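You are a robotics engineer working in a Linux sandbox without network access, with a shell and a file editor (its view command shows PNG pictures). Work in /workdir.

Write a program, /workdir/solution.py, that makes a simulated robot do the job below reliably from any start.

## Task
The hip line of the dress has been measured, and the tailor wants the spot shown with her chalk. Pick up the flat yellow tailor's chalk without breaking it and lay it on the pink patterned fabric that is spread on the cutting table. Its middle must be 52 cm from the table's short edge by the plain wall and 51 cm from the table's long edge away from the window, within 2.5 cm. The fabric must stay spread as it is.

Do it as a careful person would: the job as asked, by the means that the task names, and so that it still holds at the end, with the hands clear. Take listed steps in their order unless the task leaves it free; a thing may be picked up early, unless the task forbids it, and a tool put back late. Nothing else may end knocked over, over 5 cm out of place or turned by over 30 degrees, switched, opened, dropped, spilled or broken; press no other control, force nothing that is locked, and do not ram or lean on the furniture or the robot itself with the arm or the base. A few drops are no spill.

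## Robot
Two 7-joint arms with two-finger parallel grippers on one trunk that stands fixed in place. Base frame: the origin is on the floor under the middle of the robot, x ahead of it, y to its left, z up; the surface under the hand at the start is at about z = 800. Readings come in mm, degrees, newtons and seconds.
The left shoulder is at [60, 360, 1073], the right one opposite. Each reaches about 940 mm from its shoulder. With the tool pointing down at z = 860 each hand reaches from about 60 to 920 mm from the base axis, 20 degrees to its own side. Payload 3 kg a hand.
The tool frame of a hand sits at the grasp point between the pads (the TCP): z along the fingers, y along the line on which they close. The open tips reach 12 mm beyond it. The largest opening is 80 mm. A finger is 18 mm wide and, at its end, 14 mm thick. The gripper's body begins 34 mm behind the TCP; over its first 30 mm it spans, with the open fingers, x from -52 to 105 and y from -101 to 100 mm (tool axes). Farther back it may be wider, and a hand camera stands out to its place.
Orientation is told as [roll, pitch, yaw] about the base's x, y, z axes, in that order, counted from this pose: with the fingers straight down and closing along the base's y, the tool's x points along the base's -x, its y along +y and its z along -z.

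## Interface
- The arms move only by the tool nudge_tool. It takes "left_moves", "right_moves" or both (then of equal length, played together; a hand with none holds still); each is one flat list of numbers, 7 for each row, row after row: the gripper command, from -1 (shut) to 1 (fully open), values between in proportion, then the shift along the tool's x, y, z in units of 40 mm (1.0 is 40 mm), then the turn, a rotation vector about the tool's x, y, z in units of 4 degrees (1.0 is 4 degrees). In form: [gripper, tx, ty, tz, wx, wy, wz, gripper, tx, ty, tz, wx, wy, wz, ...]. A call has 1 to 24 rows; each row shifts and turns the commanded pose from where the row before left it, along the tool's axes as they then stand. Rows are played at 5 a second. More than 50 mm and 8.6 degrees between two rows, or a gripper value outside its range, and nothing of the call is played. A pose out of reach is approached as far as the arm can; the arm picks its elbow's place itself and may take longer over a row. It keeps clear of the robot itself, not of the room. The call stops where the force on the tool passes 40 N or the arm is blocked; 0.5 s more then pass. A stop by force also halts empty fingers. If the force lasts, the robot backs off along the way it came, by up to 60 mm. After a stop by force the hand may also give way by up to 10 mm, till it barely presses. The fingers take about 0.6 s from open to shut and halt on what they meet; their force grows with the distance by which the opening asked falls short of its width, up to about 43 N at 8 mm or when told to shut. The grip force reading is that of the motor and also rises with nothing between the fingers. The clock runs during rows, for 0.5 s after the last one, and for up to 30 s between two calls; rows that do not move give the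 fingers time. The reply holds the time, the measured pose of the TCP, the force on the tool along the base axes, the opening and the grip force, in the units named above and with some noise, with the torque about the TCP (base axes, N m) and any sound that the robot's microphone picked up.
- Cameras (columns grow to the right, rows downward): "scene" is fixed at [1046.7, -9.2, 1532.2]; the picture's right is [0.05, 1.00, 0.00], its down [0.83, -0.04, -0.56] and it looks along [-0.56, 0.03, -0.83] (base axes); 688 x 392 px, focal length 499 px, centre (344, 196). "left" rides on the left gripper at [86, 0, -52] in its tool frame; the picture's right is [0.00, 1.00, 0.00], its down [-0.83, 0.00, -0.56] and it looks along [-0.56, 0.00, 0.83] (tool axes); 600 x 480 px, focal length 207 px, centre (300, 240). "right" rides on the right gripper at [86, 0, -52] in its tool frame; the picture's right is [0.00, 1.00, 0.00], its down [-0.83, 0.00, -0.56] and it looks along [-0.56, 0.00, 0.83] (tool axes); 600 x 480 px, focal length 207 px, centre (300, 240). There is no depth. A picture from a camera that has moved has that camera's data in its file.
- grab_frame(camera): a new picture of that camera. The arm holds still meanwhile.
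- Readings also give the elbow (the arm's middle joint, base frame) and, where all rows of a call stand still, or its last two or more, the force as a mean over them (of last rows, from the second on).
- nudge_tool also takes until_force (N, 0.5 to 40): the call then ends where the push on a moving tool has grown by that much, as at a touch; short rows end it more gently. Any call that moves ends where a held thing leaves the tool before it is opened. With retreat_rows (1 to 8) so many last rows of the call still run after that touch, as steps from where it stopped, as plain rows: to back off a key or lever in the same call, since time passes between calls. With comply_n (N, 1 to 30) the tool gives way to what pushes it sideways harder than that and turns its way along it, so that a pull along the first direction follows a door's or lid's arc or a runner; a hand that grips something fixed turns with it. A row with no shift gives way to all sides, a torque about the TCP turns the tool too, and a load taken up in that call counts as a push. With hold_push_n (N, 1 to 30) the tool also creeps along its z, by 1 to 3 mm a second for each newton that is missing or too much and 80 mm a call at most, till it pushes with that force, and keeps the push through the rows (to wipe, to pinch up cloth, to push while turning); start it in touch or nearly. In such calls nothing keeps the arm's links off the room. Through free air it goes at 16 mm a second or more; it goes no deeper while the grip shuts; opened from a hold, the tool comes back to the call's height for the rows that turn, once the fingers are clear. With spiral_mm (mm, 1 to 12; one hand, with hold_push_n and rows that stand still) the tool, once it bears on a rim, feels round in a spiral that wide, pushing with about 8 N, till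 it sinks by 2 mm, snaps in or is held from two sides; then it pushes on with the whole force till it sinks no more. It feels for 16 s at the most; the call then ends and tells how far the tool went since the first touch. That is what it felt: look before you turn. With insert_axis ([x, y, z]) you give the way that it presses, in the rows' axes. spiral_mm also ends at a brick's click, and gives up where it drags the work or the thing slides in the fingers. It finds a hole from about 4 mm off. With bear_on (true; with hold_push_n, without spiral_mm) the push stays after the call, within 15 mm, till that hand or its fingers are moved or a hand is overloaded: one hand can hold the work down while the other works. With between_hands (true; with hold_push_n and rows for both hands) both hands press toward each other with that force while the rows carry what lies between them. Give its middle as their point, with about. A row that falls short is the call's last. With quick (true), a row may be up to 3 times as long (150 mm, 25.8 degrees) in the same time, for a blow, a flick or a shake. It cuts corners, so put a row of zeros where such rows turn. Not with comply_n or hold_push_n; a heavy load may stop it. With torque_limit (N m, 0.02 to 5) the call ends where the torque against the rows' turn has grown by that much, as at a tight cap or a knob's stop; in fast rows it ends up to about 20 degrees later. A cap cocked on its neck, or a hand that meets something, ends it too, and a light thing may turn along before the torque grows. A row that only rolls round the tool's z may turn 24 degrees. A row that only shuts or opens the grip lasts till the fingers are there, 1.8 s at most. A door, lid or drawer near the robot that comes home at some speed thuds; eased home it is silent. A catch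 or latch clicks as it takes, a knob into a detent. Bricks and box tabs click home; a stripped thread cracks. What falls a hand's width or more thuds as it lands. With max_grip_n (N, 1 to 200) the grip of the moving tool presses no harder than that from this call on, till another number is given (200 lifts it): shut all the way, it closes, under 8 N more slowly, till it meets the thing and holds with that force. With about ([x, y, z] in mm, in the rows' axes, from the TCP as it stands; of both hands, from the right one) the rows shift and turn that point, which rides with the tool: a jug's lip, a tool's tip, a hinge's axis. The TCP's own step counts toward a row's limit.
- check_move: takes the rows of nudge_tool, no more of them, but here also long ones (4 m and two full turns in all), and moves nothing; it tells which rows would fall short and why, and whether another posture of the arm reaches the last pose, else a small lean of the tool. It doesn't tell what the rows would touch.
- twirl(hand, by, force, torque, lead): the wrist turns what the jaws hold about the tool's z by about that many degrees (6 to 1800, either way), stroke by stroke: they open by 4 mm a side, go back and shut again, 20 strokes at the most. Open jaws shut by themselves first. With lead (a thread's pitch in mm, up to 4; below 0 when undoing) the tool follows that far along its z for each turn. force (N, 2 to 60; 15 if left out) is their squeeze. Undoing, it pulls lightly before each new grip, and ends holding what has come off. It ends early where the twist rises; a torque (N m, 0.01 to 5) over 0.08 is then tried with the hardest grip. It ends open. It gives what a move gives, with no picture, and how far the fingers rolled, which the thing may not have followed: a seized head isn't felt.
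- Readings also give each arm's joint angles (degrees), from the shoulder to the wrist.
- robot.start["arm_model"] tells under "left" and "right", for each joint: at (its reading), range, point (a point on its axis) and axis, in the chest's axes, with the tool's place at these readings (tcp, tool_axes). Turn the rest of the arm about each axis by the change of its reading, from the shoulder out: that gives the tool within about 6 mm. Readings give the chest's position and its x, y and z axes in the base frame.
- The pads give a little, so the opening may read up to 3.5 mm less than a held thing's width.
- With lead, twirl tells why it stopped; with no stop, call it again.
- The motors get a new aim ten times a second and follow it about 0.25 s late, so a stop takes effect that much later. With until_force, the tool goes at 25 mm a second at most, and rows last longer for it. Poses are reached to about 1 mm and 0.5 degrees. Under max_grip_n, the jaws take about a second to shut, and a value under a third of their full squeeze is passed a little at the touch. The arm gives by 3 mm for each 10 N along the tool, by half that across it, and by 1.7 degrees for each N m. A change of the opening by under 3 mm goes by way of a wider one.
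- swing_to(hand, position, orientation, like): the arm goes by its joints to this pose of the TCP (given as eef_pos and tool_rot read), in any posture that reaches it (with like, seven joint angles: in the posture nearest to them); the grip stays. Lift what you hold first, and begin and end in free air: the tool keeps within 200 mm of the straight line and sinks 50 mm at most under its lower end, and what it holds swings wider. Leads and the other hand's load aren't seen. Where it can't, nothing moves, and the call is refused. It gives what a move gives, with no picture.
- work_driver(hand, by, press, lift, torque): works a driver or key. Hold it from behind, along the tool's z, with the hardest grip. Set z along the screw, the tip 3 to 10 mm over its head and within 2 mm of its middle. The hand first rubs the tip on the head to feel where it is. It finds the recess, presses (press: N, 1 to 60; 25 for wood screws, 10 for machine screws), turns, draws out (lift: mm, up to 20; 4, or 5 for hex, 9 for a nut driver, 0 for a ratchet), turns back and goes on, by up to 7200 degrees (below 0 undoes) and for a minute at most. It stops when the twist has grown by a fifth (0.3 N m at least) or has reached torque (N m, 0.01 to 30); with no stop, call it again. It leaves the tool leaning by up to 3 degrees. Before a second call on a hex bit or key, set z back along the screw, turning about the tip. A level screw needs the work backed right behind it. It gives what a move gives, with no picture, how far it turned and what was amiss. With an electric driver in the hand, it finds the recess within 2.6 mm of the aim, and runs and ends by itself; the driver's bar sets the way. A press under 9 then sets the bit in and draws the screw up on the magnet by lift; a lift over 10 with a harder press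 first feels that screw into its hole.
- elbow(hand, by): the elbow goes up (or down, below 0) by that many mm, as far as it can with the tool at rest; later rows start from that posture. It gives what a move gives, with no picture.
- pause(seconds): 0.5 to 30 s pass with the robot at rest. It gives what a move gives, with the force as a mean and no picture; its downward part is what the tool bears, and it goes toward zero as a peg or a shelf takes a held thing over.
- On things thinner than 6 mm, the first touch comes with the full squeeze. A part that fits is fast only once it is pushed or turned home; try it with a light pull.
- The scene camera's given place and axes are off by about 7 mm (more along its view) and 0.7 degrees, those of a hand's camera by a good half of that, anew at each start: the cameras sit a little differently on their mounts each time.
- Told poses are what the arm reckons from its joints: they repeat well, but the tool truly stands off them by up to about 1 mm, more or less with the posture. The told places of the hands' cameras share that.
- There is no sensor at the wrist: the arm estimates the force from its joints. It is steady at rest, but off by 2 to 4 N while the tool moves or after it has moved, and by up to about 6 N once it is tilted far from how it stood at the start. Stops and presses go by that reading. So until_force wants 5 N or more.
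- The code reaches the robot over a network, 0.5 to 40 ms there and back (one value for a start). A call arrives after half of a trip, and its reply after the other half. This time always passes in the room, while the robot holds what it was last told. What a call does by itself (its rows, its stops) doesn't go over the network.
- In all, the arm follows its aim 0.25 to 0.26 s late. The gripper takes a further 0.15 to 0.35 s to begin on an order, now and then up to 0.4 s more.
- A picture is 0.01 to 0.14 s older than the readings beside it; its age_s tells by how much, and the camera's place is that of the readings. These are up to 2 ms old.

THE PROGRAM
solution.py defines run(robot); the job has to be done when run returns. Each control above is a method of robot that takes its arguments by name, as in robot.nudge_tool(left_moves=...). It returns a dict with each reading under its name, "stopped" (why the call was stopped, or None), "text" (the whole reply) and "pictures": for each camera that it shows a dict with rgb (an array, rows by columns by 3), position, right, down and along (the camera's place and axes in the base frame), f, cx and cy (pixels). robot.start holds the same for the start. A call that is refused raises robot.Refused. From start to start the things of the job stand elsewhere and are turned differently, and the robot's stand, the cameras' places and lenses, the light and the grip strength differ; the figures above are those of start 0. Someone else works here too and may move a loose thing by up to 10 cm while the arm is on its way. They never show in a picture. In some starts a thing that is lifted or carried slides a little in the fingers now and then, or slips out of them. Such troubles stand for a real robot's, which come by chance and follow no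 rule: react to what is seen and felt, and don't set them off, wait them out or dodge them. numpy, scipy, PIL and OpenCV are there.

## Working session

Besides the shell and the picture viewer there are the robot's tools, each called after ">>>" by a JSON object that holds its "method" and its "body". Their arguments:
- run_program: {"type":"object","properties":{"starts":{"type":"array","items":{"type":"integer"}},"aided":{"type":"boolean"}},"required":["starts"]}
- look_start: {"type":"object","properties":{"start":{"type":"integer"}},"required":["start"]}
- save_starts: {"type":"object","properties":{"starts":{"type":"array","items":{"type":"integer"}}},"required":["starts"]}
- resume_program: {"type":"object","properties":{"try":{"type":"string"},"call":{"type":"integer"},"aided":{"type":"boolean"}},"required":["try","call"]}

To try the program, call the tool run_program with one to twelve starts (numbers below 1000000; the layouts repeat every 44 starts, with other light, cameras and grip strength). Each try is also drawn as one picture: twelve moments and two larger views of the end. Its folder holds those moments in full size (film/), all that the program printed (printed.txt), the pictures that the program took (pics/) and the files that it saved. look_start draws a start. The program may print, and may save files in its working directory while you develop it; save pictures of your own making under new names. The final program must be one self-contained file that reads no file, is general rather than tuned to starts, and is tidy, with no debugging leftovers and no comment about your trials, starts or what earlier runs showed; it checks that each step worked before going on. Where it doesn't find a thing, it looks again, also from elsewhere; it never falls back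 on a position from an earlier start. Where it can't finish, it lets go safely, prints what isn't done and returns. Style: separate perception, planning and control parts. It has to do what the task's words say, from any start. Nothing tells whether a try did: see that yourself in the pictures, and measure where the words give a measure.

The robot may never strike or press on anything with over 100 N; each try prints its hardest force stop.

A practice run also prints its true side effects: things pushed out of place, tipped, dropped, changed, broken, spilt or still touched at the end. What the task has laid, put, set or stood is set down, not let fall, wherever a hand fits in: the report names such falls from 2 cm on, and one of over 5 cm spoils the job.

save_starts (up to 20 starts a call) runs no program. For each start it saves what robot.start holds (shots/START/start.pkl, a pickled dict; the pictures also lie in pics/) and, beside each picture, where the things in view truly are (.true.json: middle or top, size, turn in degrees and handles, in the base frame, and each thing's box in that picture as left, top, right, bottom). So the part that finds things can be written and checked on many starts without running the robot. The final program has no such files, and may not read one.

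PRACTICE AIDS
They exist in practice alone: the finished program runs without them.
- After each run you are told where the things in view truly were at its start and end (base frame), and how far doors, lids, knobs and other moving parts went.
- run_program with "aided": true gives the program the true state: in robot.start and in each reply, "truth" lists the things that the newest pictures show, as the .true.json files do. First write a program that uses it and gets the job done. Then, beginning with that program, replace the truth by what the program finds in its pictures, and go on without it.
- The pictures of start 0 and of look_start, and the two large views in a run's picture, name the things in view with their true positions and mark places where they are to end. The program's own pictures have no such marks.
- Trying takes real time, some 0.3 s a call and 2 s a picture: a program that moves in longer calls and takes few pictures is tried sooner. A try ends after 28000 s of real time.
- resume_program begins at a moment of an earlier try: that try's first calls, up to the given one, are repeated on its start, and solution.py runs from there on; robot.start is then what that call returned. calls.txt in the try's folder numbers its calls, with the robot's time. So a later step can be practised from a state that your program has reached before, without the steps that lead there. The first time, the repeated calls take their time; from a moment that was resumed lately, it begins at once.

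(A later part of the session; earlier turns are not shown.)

```bash
cd /workdir && sed -n 1,470p solution.py
```

```text
"""Lay the tailor's chalk on the fabric at a spot measured from two edges of the table.

Lengths are in mm, angles in degrees, forces in newtons; places are in the base frame.
"""
from contextlib import suppress
from dataclasses import dataclass
from itertools import product

import cv2
import numpy as np
from scipy import ndimage
from scipy.optimize import least_squares
from scipy.spatial.transform import Rotation

# The job
FROM_SHORT_EDGE = 520.0
FROM_LONG_EDGE = 510.0
TOLERANCE = 25.0
CLOSE_ENOUGH = 12.0         # leaves the rest of the tolerance to the measuring error

# The things
TABLE_Z = 800.0
FABRIC_Z = TABLE_Z + 2.0
CHALK_Z = TABLE_Z + 5.0     # height of the chalk's thin rim
CHALK_WIDTH = 53.0          # from a corner to the opposite side
CHALK_RADIUS = 27.1         # mean radius of its outline, a rounded triangle
CHALK_LOBE = 2.55           # how far the corners stand out from that radius
WEIGHT_RADIUS = 28.0
WEIGHT_STEPS = ((29.0, 19.0), (13.0, 41.0))     # (radius, height) of its base and its knob
TAPE_HEIGHT = 20.0

# The hand, in its tool frame
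FULL_OPENING = 80.0
TIP_LENGTH = 12.0
FINGER_HALF_WIDTH = 9.0
PAD_TIP_EDGE = (5.3, 5.0, 12.0)     # points on a pad's silhouette in the hand camera;
PAD_INNERMOST = (-6.0, -1.0, 8.0)   # y counts outward from the gripping face

# Handling
READY_OPENING = 66.0
HOLD_OPENING = 47.5         # fingers that miss the rim stop here and cannot ride over the chalk
GRIP_FORCE = 10.0
TOUCH_FORCE = 4.0
GUARD_FORCE = 7.0
LEANS = (0.0, 5.0, 10.0, 13.0, 16.0, 20.0, 24.0, 28.0, 32.0, 36.0, 40.0)
PICK_LIFT = 34.0            # the chalk is first raised this far, to see that it has come free
CARRY_LIFTS = (17.0, 34.0, 48.0)    # being brittle, it is carried as low as the way allows
HOVER_Z = TABLE_Z + 80.0
LOOK_Z = TABLE_Z + 125.0
SURVEY_Z = TABLE_Z + 170.0
PARK_Z = TABLE_Z + 240.0
ATTEMPTS = 12

UP = np.array([0.0, 0.0, 1.0])
FINGERS_DOWN = np.diag([-1.0, 1.0, -1.0])


class Setback(Exception):
    """A step did not work; the job can be taken up again from a fresh look."""


class Unfinished(Exception):
    """The job cannot be finished."""


def direction(angle):
    return np.array([np.cos(np.radians(angle)), np.sin(np.radians(angle))])


def bearing(vector):
    return float(np.degrees(np.arctan2(vector[1], vector[0])))


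def wrap(angle, period=360.0):
    return (angle + period / 2) % period - period / 2


def at_height(xy, z):
    return np.array([xy[0], xy[1], z], float)


def finger_corners(opening, side):
    """Corners of one finger (side is +1 or -1) in the tool frame: tip first, then root."""
    sections = ((FINGER_HALF_WIDTH, (0.0, 14.0), TIP_LENGTH), (11.0, (6.0, 28.0), -34.0))
    return np.array([(sign * x, side * (opening / 2 + y), z)
                     for x, ys, z in sections for sign in (-1, 1) for y in ys])


# --------------------------------------------------------------------------- perception

@dataclass
class Grid:
    """A raster on a level plane: rows run along x, columns along y."""
    origin: np.ndarray
    shape: tuple
    step: float

    @classmethod
    def spanning(cls, low, high, step):
        low, high = np.asarray(low, float), np.asarray(high, float)
        return cls(low, tuple(np.round((high - low) / step).astype(int) + 1), step)

    def places(self):
        return self.place_of(np.moveaxis(np.indices(self.shape), 0, -1))

    def place_of(self, cells):
        return self.origin + self.step * np.asarray(cells, float)

    def disc(self, radius):
        size = 2 * int(round(radius / self.step)) + 1
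        return cv2.getStructuringElement(cv2.MORPH_ELLIPSE, (size, size))


@dataclass
class Mount:
    """How a camera truly sits, against its told place, in its own axes."""
    shift: tuple = (0.0, 0.0, 0.0)
    roll: float = 0.0


class View:
    """A white-balanced picture with its camera."""

    def __init__(self, picture, white, mount):
        axes = np.array([picture["right"], picture["down"], picture["along"]], float).T
        self.position = np.asarray(picture["position"], float) + axes @ mount.shift
        self.axes = axes @ Rotation.from_euler("z", mount.roll, degrees=True).as_matrix()
        self.focal = picture["f"]
        self.centre = np.array([picture["cx"], picture["cy"]]) - 0.5
        self.rgb = np.asarray(picture["rgb"])
        self.white = white
        self.clear = np.ones(self.rgb.shape[:2], np.uint8)

    def project(self, points):
        local = (points - self.position) @ self.axes
        return self.centre + self.focal * local[..., :2] / np.maximum(local[..., 2:], 1.0)

    def hide_hand(self, tcp, axes, opening):
        """Mark the pixels that show the camera's own gripper."""
        for side in (-1, 1):
            corners = self.project(tcp + finger_corners(opening, side) @ axes.T)
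            cv2.fillConvexPoly(self.clear, cv2.convexHull(np.round(corners).astype(np.int32)), 0)
        self.clear[int(self.project(tcp + axes @ (18.0, 0.0, -34.0))[1]):] = 0
        self.clear = cv2.erode(self.clear, np.ones((7, 7), np.uint8))

    def from_above(self, grid, z):
        """The plane at height z as seen from straight above, and which cells are seen."""
        points = np.dstack([grid.places(), np.full(grid.shape, z)])
        pixels = np.clip(self.project(points), -9, 9999).astype(np.float32)
        rgb = cv2.remap((self.rgb / (255.0 * self.white)).astype(np.float32), pixels, None,
                        cv2.INTER_LINEAR, borderMode=cv2.BORDER_REPLICATE)
        return rgb, cv2.remap(self.clear, pixels, None, cv2.INTER_NEAREST) > 0


def white_of(pictures):
    """A camera's colour cast, from the pale surfaces (table, robot) in its pictures."""
    pixels = np.concatenate([np.asarray(p["rgb"])[::3, ::3].reshape(-1, 3) for p in pictures])
    pixels = pixels[pixels.max(axis=1) < 250].astype(float) + 1.0
    pale = pixels[pixels.min(axis=1) >= np.percentile(pixels.min(axis=1), 70)]
    return np.median(pale / pale.mean(axis=1, keepdims=True), axis=0)


def hue_saturation_value(rgb):
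    return cv2.split(cv2.cvtColor(rgb, cv2.COLOR_RGB2HSV))


def pad_extremes(brightness, near, side):
    """(innermost column, top row) of the black finger pad close to the pixel `near`."""
    zoom, reach = 4, 55
    corner = np.round(near).astype(int) - reach
    patch = brightness[corner[1]:corner[1] + 2 * reach, corner[0]:corner[0] + 2 * reach]
    patch = cv2.resize(patch, None, fx=zoom, fy=zoom, interpolation=cv2.INTER_LINEAR)
    smooth = cv2.blur(patch, (15 * zoom, 15 * zoom))
    darkest = np.unravel_index(np.argmin(smooth), smooth.shape)
    dark = (patch < (smooth[darkest] + np.percentile(patch, 60)) / 2).astype(np.uint8)
    dark = cv2.morphologyEx(dark, cv2.MORPH_OPEN, np.ones((4 * zoom + 1,) * 2, np.uint8))
    labels, _ = ndimage.label(dark)
    rows, columns = np.nonzero(labels == labels[darkest])
    inner = columns.min() if side > 0 else columns.max() + 1
    return corner + np.array([inner, rows.min()]) / zoom - 0.5


def find_mount(pictures, tcp, axes, opening):
    """A hand camera's mount from where its own pads show, or None if that is implausible.

    The pictures have one opening and different backgrounds, so that only the pads are
    dark in all of them. The tool's pose is that of the last picture.
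    """
    brightness = np.max([np.mean(p["rgb"], axis=2) for p in pictures], axis=0).astype(np.float32)

    def expected(values, side):
        view = View(pictures[-1], np.ones(3), Mount(values[:3], values[3]))
        points = (np.array([PAD_INNERMOST, PAD_TIP_EDGE]) + (0, opening / 2, 0)) * (1, side, 1)
        return np.diag(view.project(tcp + points @ axes.T))

    seen = {side: pad_extremes(brightness, expected(np.zeros(4), side) + (15 * side, 15), side)
            for side in (-1, 1)}
    fit = least_squares(lambda v: np.concatenate([expected(v, s) - seen[s] for s in seen]),
                        np.zeros(4)).x
    if np.linalg.norm(fit[:3]) > 22.0 or abs(fit[3]) > 2.0:
        return None
    return Mount(tuple(fit[:3]), fit[3])


@dataclass
class Chalk:
    middle: np.ndarray
    corner: float       # bearing of one of its three corners
    size: float         # against the chalk's known size
    support: float      # the share of its rim along which the outline has the chalk's shape


def fit_outline(points, near):
    """The rounded triangle near a place that fits an outline best, stray parts aside."""
    def misses(values):
        rays = points - values[:2]
        angles = np.arctan2(rays[:, 1], rays[:, 0]) - values[2]
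        radii = CHALK_RADIUS + CHALK_LOBE * np.cos(3 * angles)
        return np.linalg.norm(rays, axis=1) - values[3] * radii

    fit = min((least_squares(misses, [*near, angle, 1.0], loss="cauchy", f_scale=0.8,
                             x_scale=(1.0, 1.0, 0.2, 0.04))
               for angle in (0.0, 0.7, 1.4)), key=lambda f: f.cost)
    rays = points - fit.x[:2]
    sectors = (np.degrees(np.arctan2(rays[:, 1], rays[:, 0])) // 10).astype(int)
    closest = np.full(36, CHALK_RADIUS)
    np.minimum.at(closest, sectors, np.abs(fit.fun))
    return Chalk(fit.x[:2], float(np.degrees(fit.x[2])), fit.x[3], float(np.mean(closest < 2.0)))


def yellow_patches(view, grid, z):
    """Which cells belong to solid yellow patches, and which cells are seen at all.

    Chalk dust on the fabric has the same colour, but narrow gaps run through it.
    """
    rgb, seen = view.from_above(grid, z)
    rgb = cv2.GaussianBlur(rgb, (0, 0), 0.7)
    hue, saturation, value = hue_saturation_value(rgb)
    yellow = seen & (hue > 29) & (hue < 62) & (value > 0.07) & (saturation > 0.56 - 0.16 * value)
    strength = rgb[..., 1] - rgb[..., 2] + 0.04
    gaps = strength < 0.72 * cv2.morphologyEx(strength, cv2.MORPH_CLOSE, grid.disc(3.0))
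    solid = (ndimage.binary_fill_holes(yellow) & ~gaps).astype(np.uint8)
    return cv2.morphologyEx(solid, cv2.MORPH_OPEN, grid.disc(6.0)) > 0, seen


def yellow_places(view, z):
    """Rough places of the yellow patches that are about as large as the chalk."""
    grid = Grid.spanning((200, -650), (1150, 600), 2.0)
    yellow, _ = yellow_patches(view, grid, z)
    depth = ndimage.distance_transform_edt(yellow)
    labels, count = ndimage.label(yellow)
    shares = np.bincount(labels.ravel()) * grid.step ** 2 / (np.pi * CHALK_RADIUS ** 2)
    return [grid.place_of(ndimage.maximum_position(depth, labels, label))
            for label in range(1, count + 1) if 0.45 < shares[label] < 2.2]


def find_chalk(view, z=CHALK_Z):
    """The chalk, taken to lie level at height z, or None if the view does not show it."""
    fits = []
    for place in yellow_places(view, z):
        grid = Grid.spanning(place - 45, place + 45, 0.5)
        yellow, seen = yellow_patches(view, grid, z)
        in_the_open = ndimage.binary_erosion(seen, iterations=3)
        outline = np.argwhere(yellow & ~ndimage.binary_erosion(yellow) & in_the_open)
        if len(outline) * grid.step > 2 * CHALK_RADIUS:
            fits.append(fit_outline(grid.place_of(outline), place))
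    fits = [fit for fit in fits if 0.72 < fit.size < 1.3 and fit.support > 0.45]
    return max(fits, key=lambda fit: fit.support - 2 * abs(fit.size - 1), default=None)


@dataclass
class Edge:
    """A straight edge of the table: a point on it, and its normal toward the table's middle."""
    point: np.ndarray
    inward: np.ndarray

    def distance(self, xy):
        return (xy - self.point) @ self.inward


def edge_points(view, grid, axis):
    """Places where, going along the axis, something darker gives way to the white table top."""
    rgb, seen = view.from_above(grid, TABLE_Z)
    rgb = ndimage.uniform_filter1d(rgb, 5, axis=1 - axis)
    hue, saturation, _ = hue_saturation_value(rgb)
    brightness = rgb.mean(axis=2)

    def ahead(image, length):
        return np.roll(image, -int(round(length / grid.step)), axis=axis)

    rise = ndimage.gaussian_filter1d(np.log(brightness + 0.1), 1.5, axis=axis, order=1) / grid.step
    tape = (hue > 90) & (hue < 170) & (saturation > 0.4) & (brightness > 0.1)
    usable = ndimage.minimum_filter(seen & ~tape, int(16 / grid.step), mode="constant")
    white = (saturation < 0.2) & (brightness > 0.25)
    peak = rise == ndimage.maximum_filter1d(rise, int(30 / grid.step), axis=axis)
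    sharp = rise - np.maximum(np.maximum(ahead(rise, 7), ahead(rise, -7)), 0) > 0.012
    found = peak & sharp & usable & ahead(white, 6) & ahead(white, 15) & ahead(white, 30)
    return grid.place_of(np.argwhere(found))


def find_edge(views, grid, axis):
    """The table's edge that faces against the given base axis, or None."""
    points = np.concatenate([edge_points(view, grid, axis) for view in views])
    if len(points) == 0:
        return None
    best_votes, edge = 0, None
    for turn in np.arange(-20.0, 20.1, 0.5):
        inward = direction(90.0 * axis + turn)
        offsets = np.sort(points @ inward)
        votes = np.searchsorted(offsets, offsets + 3.0) - np.searchsorted(offsets, offsets - 3.0)
        if votes.max() > best_votes:
            best_votes, edge = votes.max(), Edge(offsets[votes.argmax()] * inward, inward)
    if best_votes * grid.step < 200.0:
        return None
    for _ in range(2):
        near = points[np.abs(edge.distance(points)) < 6.0]
        normal = np.linalg.eigh(np.cov(near.T))[1][:, 0]
        edge = Edge(near.mean(axis=0), normal * np.sign(normal[axis]))
    return edge


@dataclass
class Table:
    long_edge: Edge     # at the robot, away from the window
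    short_edge: Edge    # on the robot's right, by the plain wall


def find_table(views):
    """Both edges, or None. They are square, and the longer one tells their direction best."""
    long_edge = find_edge(views, Grid.spanning((60, -550), (600, 400), 1.0), axis=0)
    short_edge = find_edge(views, Grid.spanning((100, -750), (800, -250), 1.0), axis=1)
    if not long_edge or not short_edge or abs(long_edge.inward @ short_edge.inward) > 0.05:
        return None
    return Table(long_edge, Edge(short_edge.point, direction(bearing(long_edge.inward) + 90.0)))


def find_obstacles(view, table, around):
    """Pattern weights and tape measure near a place, as upright cylinders (x, y, radius, top)."""
    grid = Grid.spanning(around - 260, around + 260, 1.5)
    rgb, seen = view.from_above(grid, TABLE_Z + 12.0)
    seen &= table.short_edge.distance(grid.places()) > 8.0
    hue, saturation, value = hue_saturation_value(cv2.GaussianBlur(rgb, (0, 0), 0.7))
    warm_grey = (hue > 17) & (hue < 75) & (saturation > 0.08) & (saturation < 0.55)
    metal = ndimage.binary_fill_holes(seen & warm_grey & (value > 0.06)) & (saturation < 0.55)
    metal &= warm_grey | (saturation < 0.2)
    disc = grid.disc(WEIGHT_RADIUS).astype(np.float32)
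    metal_share, seen_share = (cv2.filter2D(m.astype(np.float32), -1, disc / disc.sum(),
                                            borderType=cv2.BORDER_CONSTANT) for m in (metal, seen))
    score = metal_share + 0.55 * (1.0 - seen_share)
    obstacles = []
    while score.max() > 0.72:
        cell = np.unravel_index(np.argmax(score), score.shape)
        obstacles += [(*grid.place_of(cell), r, TABLE_Z + h) for r, h in WEIGHT_STEPS]
        cv2.circle(score, (int(cell[1]), int(cell[0])), int(1.5 * WEIGHT_RADIUS / grid.step), 0, -1)
    tape = seen & (hue > 90) & (hue < 170) & (saturation > 0.4) & (value > 0.1)
    for cell in 6 * np.argwhere(ndimage.binary_erosion(tape)[::6, ::6]):
        obstacles.append((*grid.place_of(cell), 6.0, TABLE_Z + TAPE_HEIGHT))
    return np.array(obstacles).reshape(-1, 4)


# ----------------------------------------------------------------------------- planning

@dataclass
class Pose:
    """A tool pose whose fingers close along a level line.

    `heading` is the bearing of the hand's camera side, counted on without wrapping as the
    wrist turns. `lean` swings the fingertips toward that side, which lengthens the reach.
    """
    position: np.ndarray
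    heading: float
    lean: float = 0.0

    @property
    def axes(self):
        turn = Rotation.from_euler("yz", [self.lean, self.heading + 180.0], degrees=True)
        return turn.as_matrix() @ FINGERS_DOWN

    @property
    def tip_depth(self):
        """How far the fingers' lowest edge lies below the TCP."""
        return direction(self.lean) @ (TIP_LENGTH, FINGER_HALF_WIDTH)

    @property
    def pinch(self):
        """Where, seen from above, the pads best cover a rim just over their lowest edge."""
        lowest_edge = direction(self.lean) @ (-FINGER_HALF_WIDTH, TIP_LENGTH)
        ahead = min(0.0, lowest_edge + np.interp(self.lean, (0.0, 10.0, 30.0), (9.0, 5.0, 1.5)))
        return self.position[:2] + max(ahead, lowest_edge) * direction(self.heading)

    def shifted(self, shift):
        return Pose(self.position + shift, self.heading, self.lean)

    def at(self, z):
        return Pose(at_height(self.position, z), self.heading, self.lean)

    def pinching(self, xy):
        return self.shifted(at_height(xy - self.pinch, 0.0))

    def path_to(self, end, step, turn):
        """Evenly spaced poses after this one, up to and with `end`."""
        shift = end.position - self.position
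        swing, tilt = end.heading - self.heading, end.lean - self.lean
        count = int(np.ceil(max(np.linalg.norm(shift) / step, np.hypot(swing, tilt) / turn, 1)))
        return [Pose(self.position + t * shift, self.heading + t * swing, self.lean + t * tilt)
                for t in np.linspace(0.0, 1.0, count + 1)[1:]]


def low_pose(xy, heading, lean):
    """The pose that pinches at a place with the fingertips down at the fabric."""
    pose = Pose(at_height(xy, 0.0), heading, lean)
    return pose.at(FABRIC_Z + pose.tip_depth).pinching(xy)


class Reach:
    """What one arm can reach without stretching straight."""

    def __init__(self, start, name):
        model = start["arm_model"][name]
        joints, along = np.array(model["point"]), np.array(model["axis"][6])
        self.side = 1 if name == "left" else -1
        self.shoulder = start["chest position"] + joints[0] @ np.array(start["chest axes"])
        self.arm = np.linalg.norm(joints[3] - joints[1]) + np.linalg.norm(joints[5] - joints[3])
        hand = np.array(model["tcp"]) - joints[5]
        self.hand_length = abs(hand @ along)
        self.wrist_offset = np.linalg.norm(np.cross(hand, along))

    def spare(self, pose):
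        """By how much the wrist could still move away from the shoulder."""
        along = pose.axes[:, 2]
        span = pose.position - self.hand_length * along - self.shoulder
        across = np.linalg.norm(np.cross(span, along)) - self.wrist_offset
        return self.arm - np.hypot(span @ along, across)

    def distance(self, xy):
        return np.linalg.norm(xy - self.shoulder[:2])

    def outward(self, xy):
        return bearing(xy - self.shoulder[:2])

    def place(self, distance, outward):
        return self.shoulder[:2] + distance * direction(outward)


def goal_on(table):
    measures = ((table.long_edge, FROM_LONG_EDGE), (table.short_edge, FROM_SHORT_EDGE))
    return sum((edge.point @ edge.inward + length) * edge.inward for edge, length in measures)


def off_the_wall(xy, table):
    """The nearest place at which the hand can turn round without coming near the wall."""
    return xy + max(0.0, 150.0 - table.short_edge.distance(xy)) * table.short_edge.inward


def look_pose(reach, table, xy, z=LOOK_Z):
    """A pose whose camera looks down on a place, with the fingers out of its way.

    It keeps well out from the shoulder, as a folded arm swings its elbow toward the wall.
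    """
    heading = reach.outward(xy)
    distance = np.clip(reach.distance(xy) - 80.0, 570.0, reach.arm + 130.0)
    return Pose(at_height(off_the_wall(reach.place(distance, heading), table), z), heading, 25.0)


def survey_poses(reach):
    """For one place after another, poses that turn the hand's camera half round."""
    headings = reach.side * np.array([180.0, 120.0, 60.0, 0.0])
    for distance, inward in ((445.0, 20.0), (440.0, 32.0), (520.0, 16.0)):
        position = at_height(reach.place(distance, -reach.side * inward), SURVEY_Z)
        yield [Pose(position, heading) for heading in headings]
```

```bash
cd /workdir && sed -n 470,925p solution.py
```

```text
        yield [Pose(position, heading) for heading in headings]
        headings = headings[::-1]


def park_pose(reach):
    """Out of the other arm's way, with the elbow clear of the wall."""
    return Pose(at_height(reach.place(510.0, 12.0), PARK_Z), 180.0 * reach.side)


def hand_points():
    """Points on the outside of the ready hand, in the tool frame."""
    def slab(x_low, x_high, half_y, z):
        xs = np.linspace(x_low, x_high, int((x_high - x_low) / 8) + 2)
        ys = np.linspace(-half_y, half_y, int(half_y / 4) + 2)
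        return [(x, y, z) for x in xs for y in ys]

    body = slab(-22, 22, 102, -34) + slab(-29, 29, 104, -46) + slab(-32, 32, 104, -64)
    mounts = slab(-52, -22, 22, -34) + slab(65, 105, 22, -34)
    wrist = [(*(70.0 * direction(a)), z) for a in range(0, 360, 30) for z in (-130, -240)]
    fingers = []
    for side in (-1, 1):
        corners = finger_corners(READY_OPENING, side).reshape(2, 2, 2, 3)
        fingers += list(ndimage.zoom(corners, (5, 2.5, 1.5, 1), order=1).reshape(-1, 3))
    return np.array(body + mounts + wrist + fingers)


HAND_POINTS = hand_points()


def clearance(pose, table, obstacles, carrying=False):
    """The least gap that the hand, and the chalk in it, leave to the obstacles and the wall."""
    points = pose.position + HAND_POINTS @ pose.axes.T
    if carrying:
        rim = [at_height(pose.pinch + r * direction(a), pose.position[2] - pose.tip_depth - 1.0)
               for a in range(0, 360, 30) for r in (10.0, CHALK_RADIUS + CHALK_LOBE)]
        points = np.vstack([points, rim])
    to_wall = table.short_edge.distance(points[:, :2]).min() + 10.0
    beside = np.linalg.norm(points[:, None, :2] - obstacles[:, :2], axis=2) - obstacles[:, 2]
    above = points[:, None, 2] - obstacles[:, 3]
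    return np.maximum(beside, above).min(initial=to_wall)


@dataclass
class Transfer:
    """One pick and lay. The lean is the same at both ends, so the chalk comes down level."""
    pick: Pose
    lay: Pose
    lift: float


def lay_pose(reach, goal, lean):
    """The pose that lays the chalk on the goal, or as close before it as this lean reaches."""
    heading = reach.outward(goal)
    pose = low_pose(goal, heading, lean)
    while reach.spare(pose) < 8.0:
        pose = pose.shifted(at_height(-2.0 * direction(heading), 0.0))
    return pose


def possible_picks(reach, table, chalk, obstacles):
    """(cost, pose) of each grip that is in reach and clear of the things around.

    The best grip goes from a corner to the middle of the opposite side, with upright
    fingers; across its tapering sides the chalk would be squeezed out.
    """
    outward = reach.outward(chalk.middle)
    square = outward + wrap(chalk.corner + 90.0 - outward, 60.0)
    for sixths, skew, lean in product(range(6), (0.0, -7.0, 7.0, -14.0, 14.0), LEANS):
        pick = low_pose(chalk.middle, square + reach.side * 60.0 * sixths + skew, lean)
        wrist_turn = reach.side * (pick.heading - outward)
        spare = reach.spare(pick)
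        if not -14.0 < wrist_turn < (80.0 if lean else 285.0) or spare < 3.0:
            continue
        gap = clearance(pick, table, obstacles)
        if gap > 0.5:
            yield (lean + lean ** 2 / 40.0 + 1.5 * abs(skew) + 0.06 * abs(wrist_turn)
                   + 0.6 * max(0.0, 10.0 - gap) ** 2 + 2.0 * max(0.0, 9.0 - spare)), pick


def plan_transfers(reach, table, chalk, obstacles, goal, relay, failed_headings):
    """Clear ways to bring the chalk to the goal, or else near it, the best first.

    With `relay` the other arm can go on from where this one ends, which is better than
    a steep lean. Grips like those that have failed come later.
    """
    lays = {lean: lay_pose(reach, goal, lean) for lean in LEANS}

    def total_cost(option):
        cost, pick = option
        short = np.linalg.norm(lays[pick.lean].pinch - goal)
        cost += short if short < 4.5 else 45.0 + 0.05 * short if relay else 4.0 * short
        return cost + 25.0 * sum(abs(wrap(pick.heading - h)) < 20.0 for h in failed_headings)

    for _, pick in sorted(possible_picks(reach, table, chalk, obstacles), key=total_cost):
        lay = lays[pick.lean]
        for lift in CARRY_LIFTS:
            way = pick.shifted(lift * UP).path_to(lay.shifted(lift * UP), 15.0, 10.0)
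            if all(clearance(pose, table, obstacles, carrying=True) > 6.0 for pose in way):
                yield Transfer(pick, lay, lift)
                break


def grip_line(chalk, heading):
    """The middle of the line between the two points at which the pads will meet the chalk."""
    angles = np.arange(360.0)
    radii = CHALK_RADIUS + CHALK_LOBE * np.cos(3 * np.radians(angles - chalk.corner))
    rim = radii * direction(angles)
    across = direction(heading + 90.0) @ rim
    return chalk.middle + (rim[:, across.argmin()] + rim[:, across.argmax()]) / 2


def better_arm(reaches, current, chalk, goal):
    """The arm at work, unless it would have to stretch far and the other one clearly less."""
    def stretch(name):
        reach = reaches[name]
        to_chalk, to_goal = (max(0.0, reach.distance(xy) - reach.arm - 125.0)
                             for xy in (chalk.middle, goal))
        return 6.0 * to_chalk + to_goal + 15.0 * (name != current)

    return min(reaches, key=stretch)


# ------------------------------------------------------------------------------ control

class Hand:
    """One arm with its gripper and its camera."""
    ROWS_A_CALL = 24
    ROW_SECONDS = 0.2

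    def __init__(self, robot, name):
        self.robot, self.name = robot, name
        self.reach = Reach(robot.start, name)
        self.readings = robot.start
        self.heading = 180.0 * self.reach.side
        self.opening = FULL_OPENING
        self.white = self.mount = None
        self.knocks = 0

    def read(self, what):
        return np.array(self.readings[f"{self.name}_{what}"], float)

    @property
    def axes(self):
        turn = Rotation.from_euler("xyz", self.read("tool_rot"), degrees=True)
        return turn.as_matrix() @ FINGERS_DOWN

    @property
    def pose(self):
        camera_side = self.axes[:, 0]
        return Pose(self.read("eef_pos"), self.heading + wrap(bearing(camera_side) - self.heading),
                    float(np.degrees(np.arcsin(camera_side[2]))))

    @property
    def geometry(self):
        return self.read("eef_pos"), self.axes, float(self.read("width"))

    def holds_chalk(self):
        return -3.0 < self.read("width") - CHALK_WIDTH < 4.5 and self.read("grip_force") > 1.5

    def check_hold(self):
        if self.opening == HOLD_OPENING and not self.holds_chalk():
            raise Setback("the chalk slipped out of the fingers")

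    def _row(self, shift=np.zeros(3), turn=np.zeros(3)):
        return [float(v) for v in (2 * self.opening / FULL_OPENING - 1, *shift / 40.0, *turn / 4.0)]

    def _rows(self, poses):
        position, axes, rows = self.read("eef_pos"), self.axes, []
        for pose in poses:
            turn = Rotation.from_matrix(axes.T @ pose.axes).as_rotvec(degrees=True)
            rows.append(self._row(axes.T @ (pose.position - position), turn))
            position, axes = pose.position, pose.axes
        return rows

    def _play(self, rows, **options):
        """Play rows; returns why they were stopped, or None."""
        for first in range(0, len(rows), self.ROWS_A_CALL):
            moves = {f"{self.name}_moves": sum(rows[first:first + self.ROWS_A_CALL], [])}
            try:
                self.readings = self.robot.nudge_tool(**moves, **options)
            except self.robot.Refused as refusal:
                raise Setback(f"a move was refused: {refusal}") from refusal
            self.heading = self.pose.heading
            if self.readings["stopped"]:
                return self.readings["stopped"]
        return None

    def can_follow(self, poses):
        path = [self.pose]
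        for pose in poses:
            path += path[-1].path_to(pose, 120.0, 60.0)
        rows = self._rows(path[1:self.ROWS_A_CALL + 1])
        try:
            reply = self.robot.check_move(**{f"{self.name}_moves": sum(rows, [])})
        except self.robot.Refused:
            return False
        return "fall short" not in reply["text"]

    def move(self, pose, speed=170.0):
        """Go to a pose through free air."""
        path = self.pose.path_to(pose, speed * self.ROW_SECONDS, 7.0)
        stopped = self._play(self._rows(path) + [self._row()])
        self.check_hold()
        self.knocks += bool(stopped)
        if self.knocks > 1:
            raise Unfinished(f"the {self.name} arm keeps meeting something")
        if stopped or np.linalg.norm(self.pose.position - pose.position) > 8.0:
            raise Setback(stopped or f"the {self.name} hand fell short of its aim")

    def park(self):
        self.move(park_pose(self.reach))

    def shift(self, shift, speed, **options):
        """Shift without turning; returns why it was stopped, or None."""
        count = int(np.ceil(max(np.linalg.norm(shift) / (speed * self.ROW_SECONDS), 1)))
        return self._play([self._row(self.axes.T @ shift / count)] * count, **options)

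    def lower(self, z, speed, force):
        """Go down to a height; returns True if the hand came to bear on something before.

        The force reading drifts in motion, so a stop counts only if it comes again at once.
        """
        stopped_before = False
        for _ in range(8):
            self.check_hold()
            before = self.pose.position[2]
            if before - z < 0.3 or not self.shift((z - before) * UP, speed, until_force=force):
                return False
            if stopped_before and before - self.pose.position[2] < 0.7:
                return True
            stopped_before, speed = True, min(speed, 5.0)
        return True

    def set_opening(self, opening):
        self.opening = opening
        return self._play([self._row()] * 2, max_grip_n=GRIP_FORCE)

    def picture(self):
        return self.robot.grab_frame(camera=self.name)["pictures"][self.name]

    def view_of(self, picture, geometry):
        view = View(picture, self.white, self.mount)
        view.hide_hand(*geometry)
        return view

    def look(self):
        return self.view_of(self.picture(), self.geometry)


class Job:
    """The steps of the job, each checked before the next."""

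    def __init__(self, robot):
        self.robot = robot
        self.hands = {name: Hand(robot, name) for name in ("right", "left")}
        self.hand = self.hands["right"]
        self.table = self.goal = None
        self.grip_z = None      # the TCP's height when the held chalk rests on the fabric
        self.failed_headings = []

    def do(self):
        self.hands["left"].park()
        views = self.measure_table()
        sightings = (find_chalk(view) for view in views)
        place = next((chalk.middle for chalk in sightings if chalk), None)
        laid = False
        for attempt in range(ATTEMPTS + 1):
            try:
                chalk, view = self.locate_chalk(place)
                place = chalk.middle
                off = np.linalg.norm(place - self.goal)
                if laid and off < (CLOSE_ENOUGH if attempt < ATTEMPTS else TOLERANCE):
                    print(f"The chalk lies on the fabric, {off:.0f} mm from the measured spot.")
                    return
                if attempt == ATTEMPTS or self.change_hands(chalk):
                    continue
                transfer = self.choose_transfer(chalk, view, may_relay=not laid)
                laid = False
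                self.pick_up(transfer, chalk)
                place = transfer.lay.pinch
                self.lay_down(transfer)
                laid = True
            except Setback as setback:
                print(f"Looking again: {setback}")
                if self.grip_z is not None:
                    place = self.hand.pose.pinch
                self.let_go()
        raise Unfinished("the chalk is not on its spot after repeated attempts")

    def survey(self):
        """Turn the hand round over the table, at one place after another.

        This calibrates its camera; after each place all views so far are handed out.
        """
        hand, shots = self.hand, []
        for poses in survey_poses(hand.reach):
            for pose in poses:
                hand.move(pose)
                shots.append((hand.picture(), hand.geometry))
            pictures = [picture for picture, _ in shots]
            hand.white, hand.mount = white_of(pictures), find_mount(pictures, *hand.geometry)
            if hand.mount:
                yield [hand.view_of(*shot) for shot in shots]

    def measure_table(self):
        for views in self.survey():
            self.table = find_table(views)
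            if self.table:
                self.goal = goal_on(self.table)
                print(f"The spot is at x = {self.goal[0]:.0f}, y = {self.goal[1]:.0f} mm.")
                return views
        raise Unfinished("the table's edges could not be measured")

    def change_hands(self, chalk):
        """Let the other arm take over if it reaches better; returns whether it did."""
        reaches = {name: hand.reach for name, hand in self.hands.items()}
        name = better_arm(reaches, self.hand.name, chalk, self.goal)
        if name == self.hand.name:
            return False
        self.hand.park()
        self.hand = self.hands[name]
        return True

    def places_to_look(self, expected):
        """(place, height) to look for the chalk from, the likeliest first."""
        if expected is not None:
            yield expected, LOOK_Z
        for x, y in ((-50, -250), (-50, 0), (120, -250), (120, 0), (-220, -250), (-50, 200)):
            picture = self.robot.grab_frame(camera="scene")["pictures"]["scene"]
            chalk = find_chalk(View(picture, white_of([picture]), Mount()))
            if chalk:
                yield chalk.middle, LOOK_Z
            yield self.goal + (x, y), PARK_Z

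    def locate_chalk(self, expected):
        """The chalk, as seen from close above, and that view."""
        if self.hand.mount is None and next(self.survey(), None) is None:
            raise Unfinished(f"the {self.hand.name} hand's camera could not be calibrated")
        for place, z in self.places_to_look(expected):
            for _ in range(3):
                self.hand.move(look_pose(self.hand.reach, self.table, place, z))
                view = self.hand.look()
                chalk = find_chalk(view)
                if chalk is None:
                    break
                if z == LOOK_Z and np.linalg.norm(chalk.middle - place) < 35.0:
                    return chalk, view
                place, z = chalk.middle, LOOK_Z
        raise Unfinished("the chalk is nowhere to be seen")

    def choose_transfer(self, chalk, view, may_relay):
        reach = self.hand.reach
        obstacles = find_obstacles(view, self.table, chalk.middle)
        nearest = min(hand.reach.distance(self.goal) for hand in self.hands.values())
        relay = may_relay and nearest < reach.distance(self.goal) - 20.0
        for transfer in plan_transfers(reach, self.table, chalk, obstacles, self.goal,
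                                       relay, self.failed_headings):
            pick, lay, lift = transfer.pick, transfer.lay, transfer.lift * UP
            way = [pick.at(HOVER_Z), pick, pick.shifted(lift), lay.shifted(lift), lay]
            if self.hand.can_follow(way):
                return transfer
        raise Setback("no clear grip on the chalk is in reach")

    def aim_at(self, pick, planned_for):
        """The pick pose, corrected by a new look; a setback if the chalk has been moved."""
        chalk = find_chalk(self.hand.look())
        if (chalk is None or np.linalg.norm(chalk.middle - planned_for.middle) > 8.0
                or abs(wrap(chalk.corner - planned_for.corner, 120.0)) > 15.0):
            raise Setback("the chalk is not where it was")
        return pick.pinching(grip_line(chalk, pick.heading))

    def straddle(self, pick, chalk):
        """Bring the open fingers down on both sides of the chalk, to just above the fabric."""
        hand = self.hand
        if hand.opening != READY_OPENING:
            hand.set_opening(READY_OPENING)
        if self.table.short_edge.distance(pick.pinch) < 150.0:
            hand.move(pick.pinching(off_the_wall(pick.pinch, self.table)).at(HOVER_Z))
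        hand.move(pick.at(HOVER_Z))
        for height in (16.0, 4.0):
            pick = self.aim_at(pick, chalk)
            hand.shift(at_height(pick.pinch - hand.pose.pinch, 0.0), 20.0)
            if hand.lower(pick.position[2] + height, 14.0, GUARD_FORCE):
                raise Setback("the hand met something on its way down")
        touched = hand.lower(pick.position[2] - 7.0, 2.5, TOUCH_FORCE)
        if not touched or hand.pose.position[2] > pick.position[2] + 2.2:
            raise Setback("the fingertips did not come down on the fabric")
        hand.shift(0.8 * UP, 5.0)
        off = self.aim_at(pick, chalk).pinch - hand.pose.pinch
        if abs(off @ direction(pick.heading)) > 3.0 or np.linalg.norm(off) > 5.0:
            raise Setback("the fingers are off the chalk's middle")

    def pick_up(self, transfer, chalk):
        hand = self.hand
        try:
            self.straddle(transfer.pick, chalk)
            self.grip_z = hand.pose.position[2]
            if hand.set_opening(HOLD_OPENING) or not hand.holds_chalk():
                raise Setback("the fingers did not get hold of the chalk")
        except Setback:
            self.failed_headings.append(transfer.pick.heading)
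            raise
        hand.shift(max(PICK_LIFT, transfer.lift) * UP, 30.0)
        self.held_chalk()

    def held_chalk(self):
        """The middle of the chalk in the hand; a setback if it is lost or sits badly."""
        hand = self.hand
        hand.check_hold()
        chalk = find_chalk(hand.look(), CHALK_Z + hand.pose.position[2] - self.grip_z)
        middle = chalk.middle if chalk else hand.pose.pinch
        if np.linalg.norm(middle - hand.pose.pinch) > 14.0:
            raise Setback("the chalk does not sit well in the fingers")
        return middle

    def lay_down(self, transfer):
        hand = self.hand
        for pose, speed in ((hand.pose, 30.0), (transfer.lay, 70.0)):
            hand.move(pose.at(self.grip_z + transfer.lift), speed)
        hand.shift(at_height(transfer.lay.pinch - self.held_chalk(), 0.0), 20.0)
        self.ease_down()
        self.let_go()

    def ease_down(self):
        """Lower the held chalk till it just meets the fabric, without pressing it in."""
        hand = self.hand
        touched = hand.lower(self.grip_z + 6.0, 20.0, GUARD_FORCE)
        hand.check_hold()
        if not touched:
            with suppress(Setback):     # this low, the chalk is down even if it leaves the fingers
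                hand.lower(self.grip_z + 0.6, 4.0, TOUCH_FORCE)

    def let_go(self):
        """Set down what is still held, open the fingers and rise clear of everything."""
        hand = self.hand
        if hand.opening == HOLD_OPENING:
            if hand.holds_chalk() and hand.pose.position[2] > self.grip_z + 4.0:
                with suppress(Setback):
                    self.ease_down()
            hand.set_opening(READY_OPENING)
        self.grip_z = None
        if hand.pose.position[2] < LOOK_Z - 20.0:
            hand.shift((LOOK_Z - 20.0 - hand.pose.position[2]) * UP, 70.0)


def run(robot):
    job = Job(robot)
    try:
        job.do()
    except (Setback, Unfinished) as reason:
        with suppress(Setback):
            job.let_go()
        print(f"Not done: the chalk has not been laid on its spot ({reason}).")
```

```bash
cd /workdir && ls runs/017_start20 runs/017_start30; cat runs/017_start20/printed.txt; cat runs/017_start31/printed.txt
```

```text
runs/017_start20:
calls.txt
film
film.png
pics
printed.txt
solution.py

runs/017_start30:
calls.txt
film
film.png
pics
printed.txt
solution.py
The spot is at x = 790, y = -2 mm.
Looking again: the chalk slipped out of the fingers
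The chalk lies on the fabric, 1 mm from the measured spot.
The spot is at x = 788, y = 48 mm.
Looking again: the chalk slipped out of the fingers
The chalk lies on the fabric, 2 mm from the measured spot.
```

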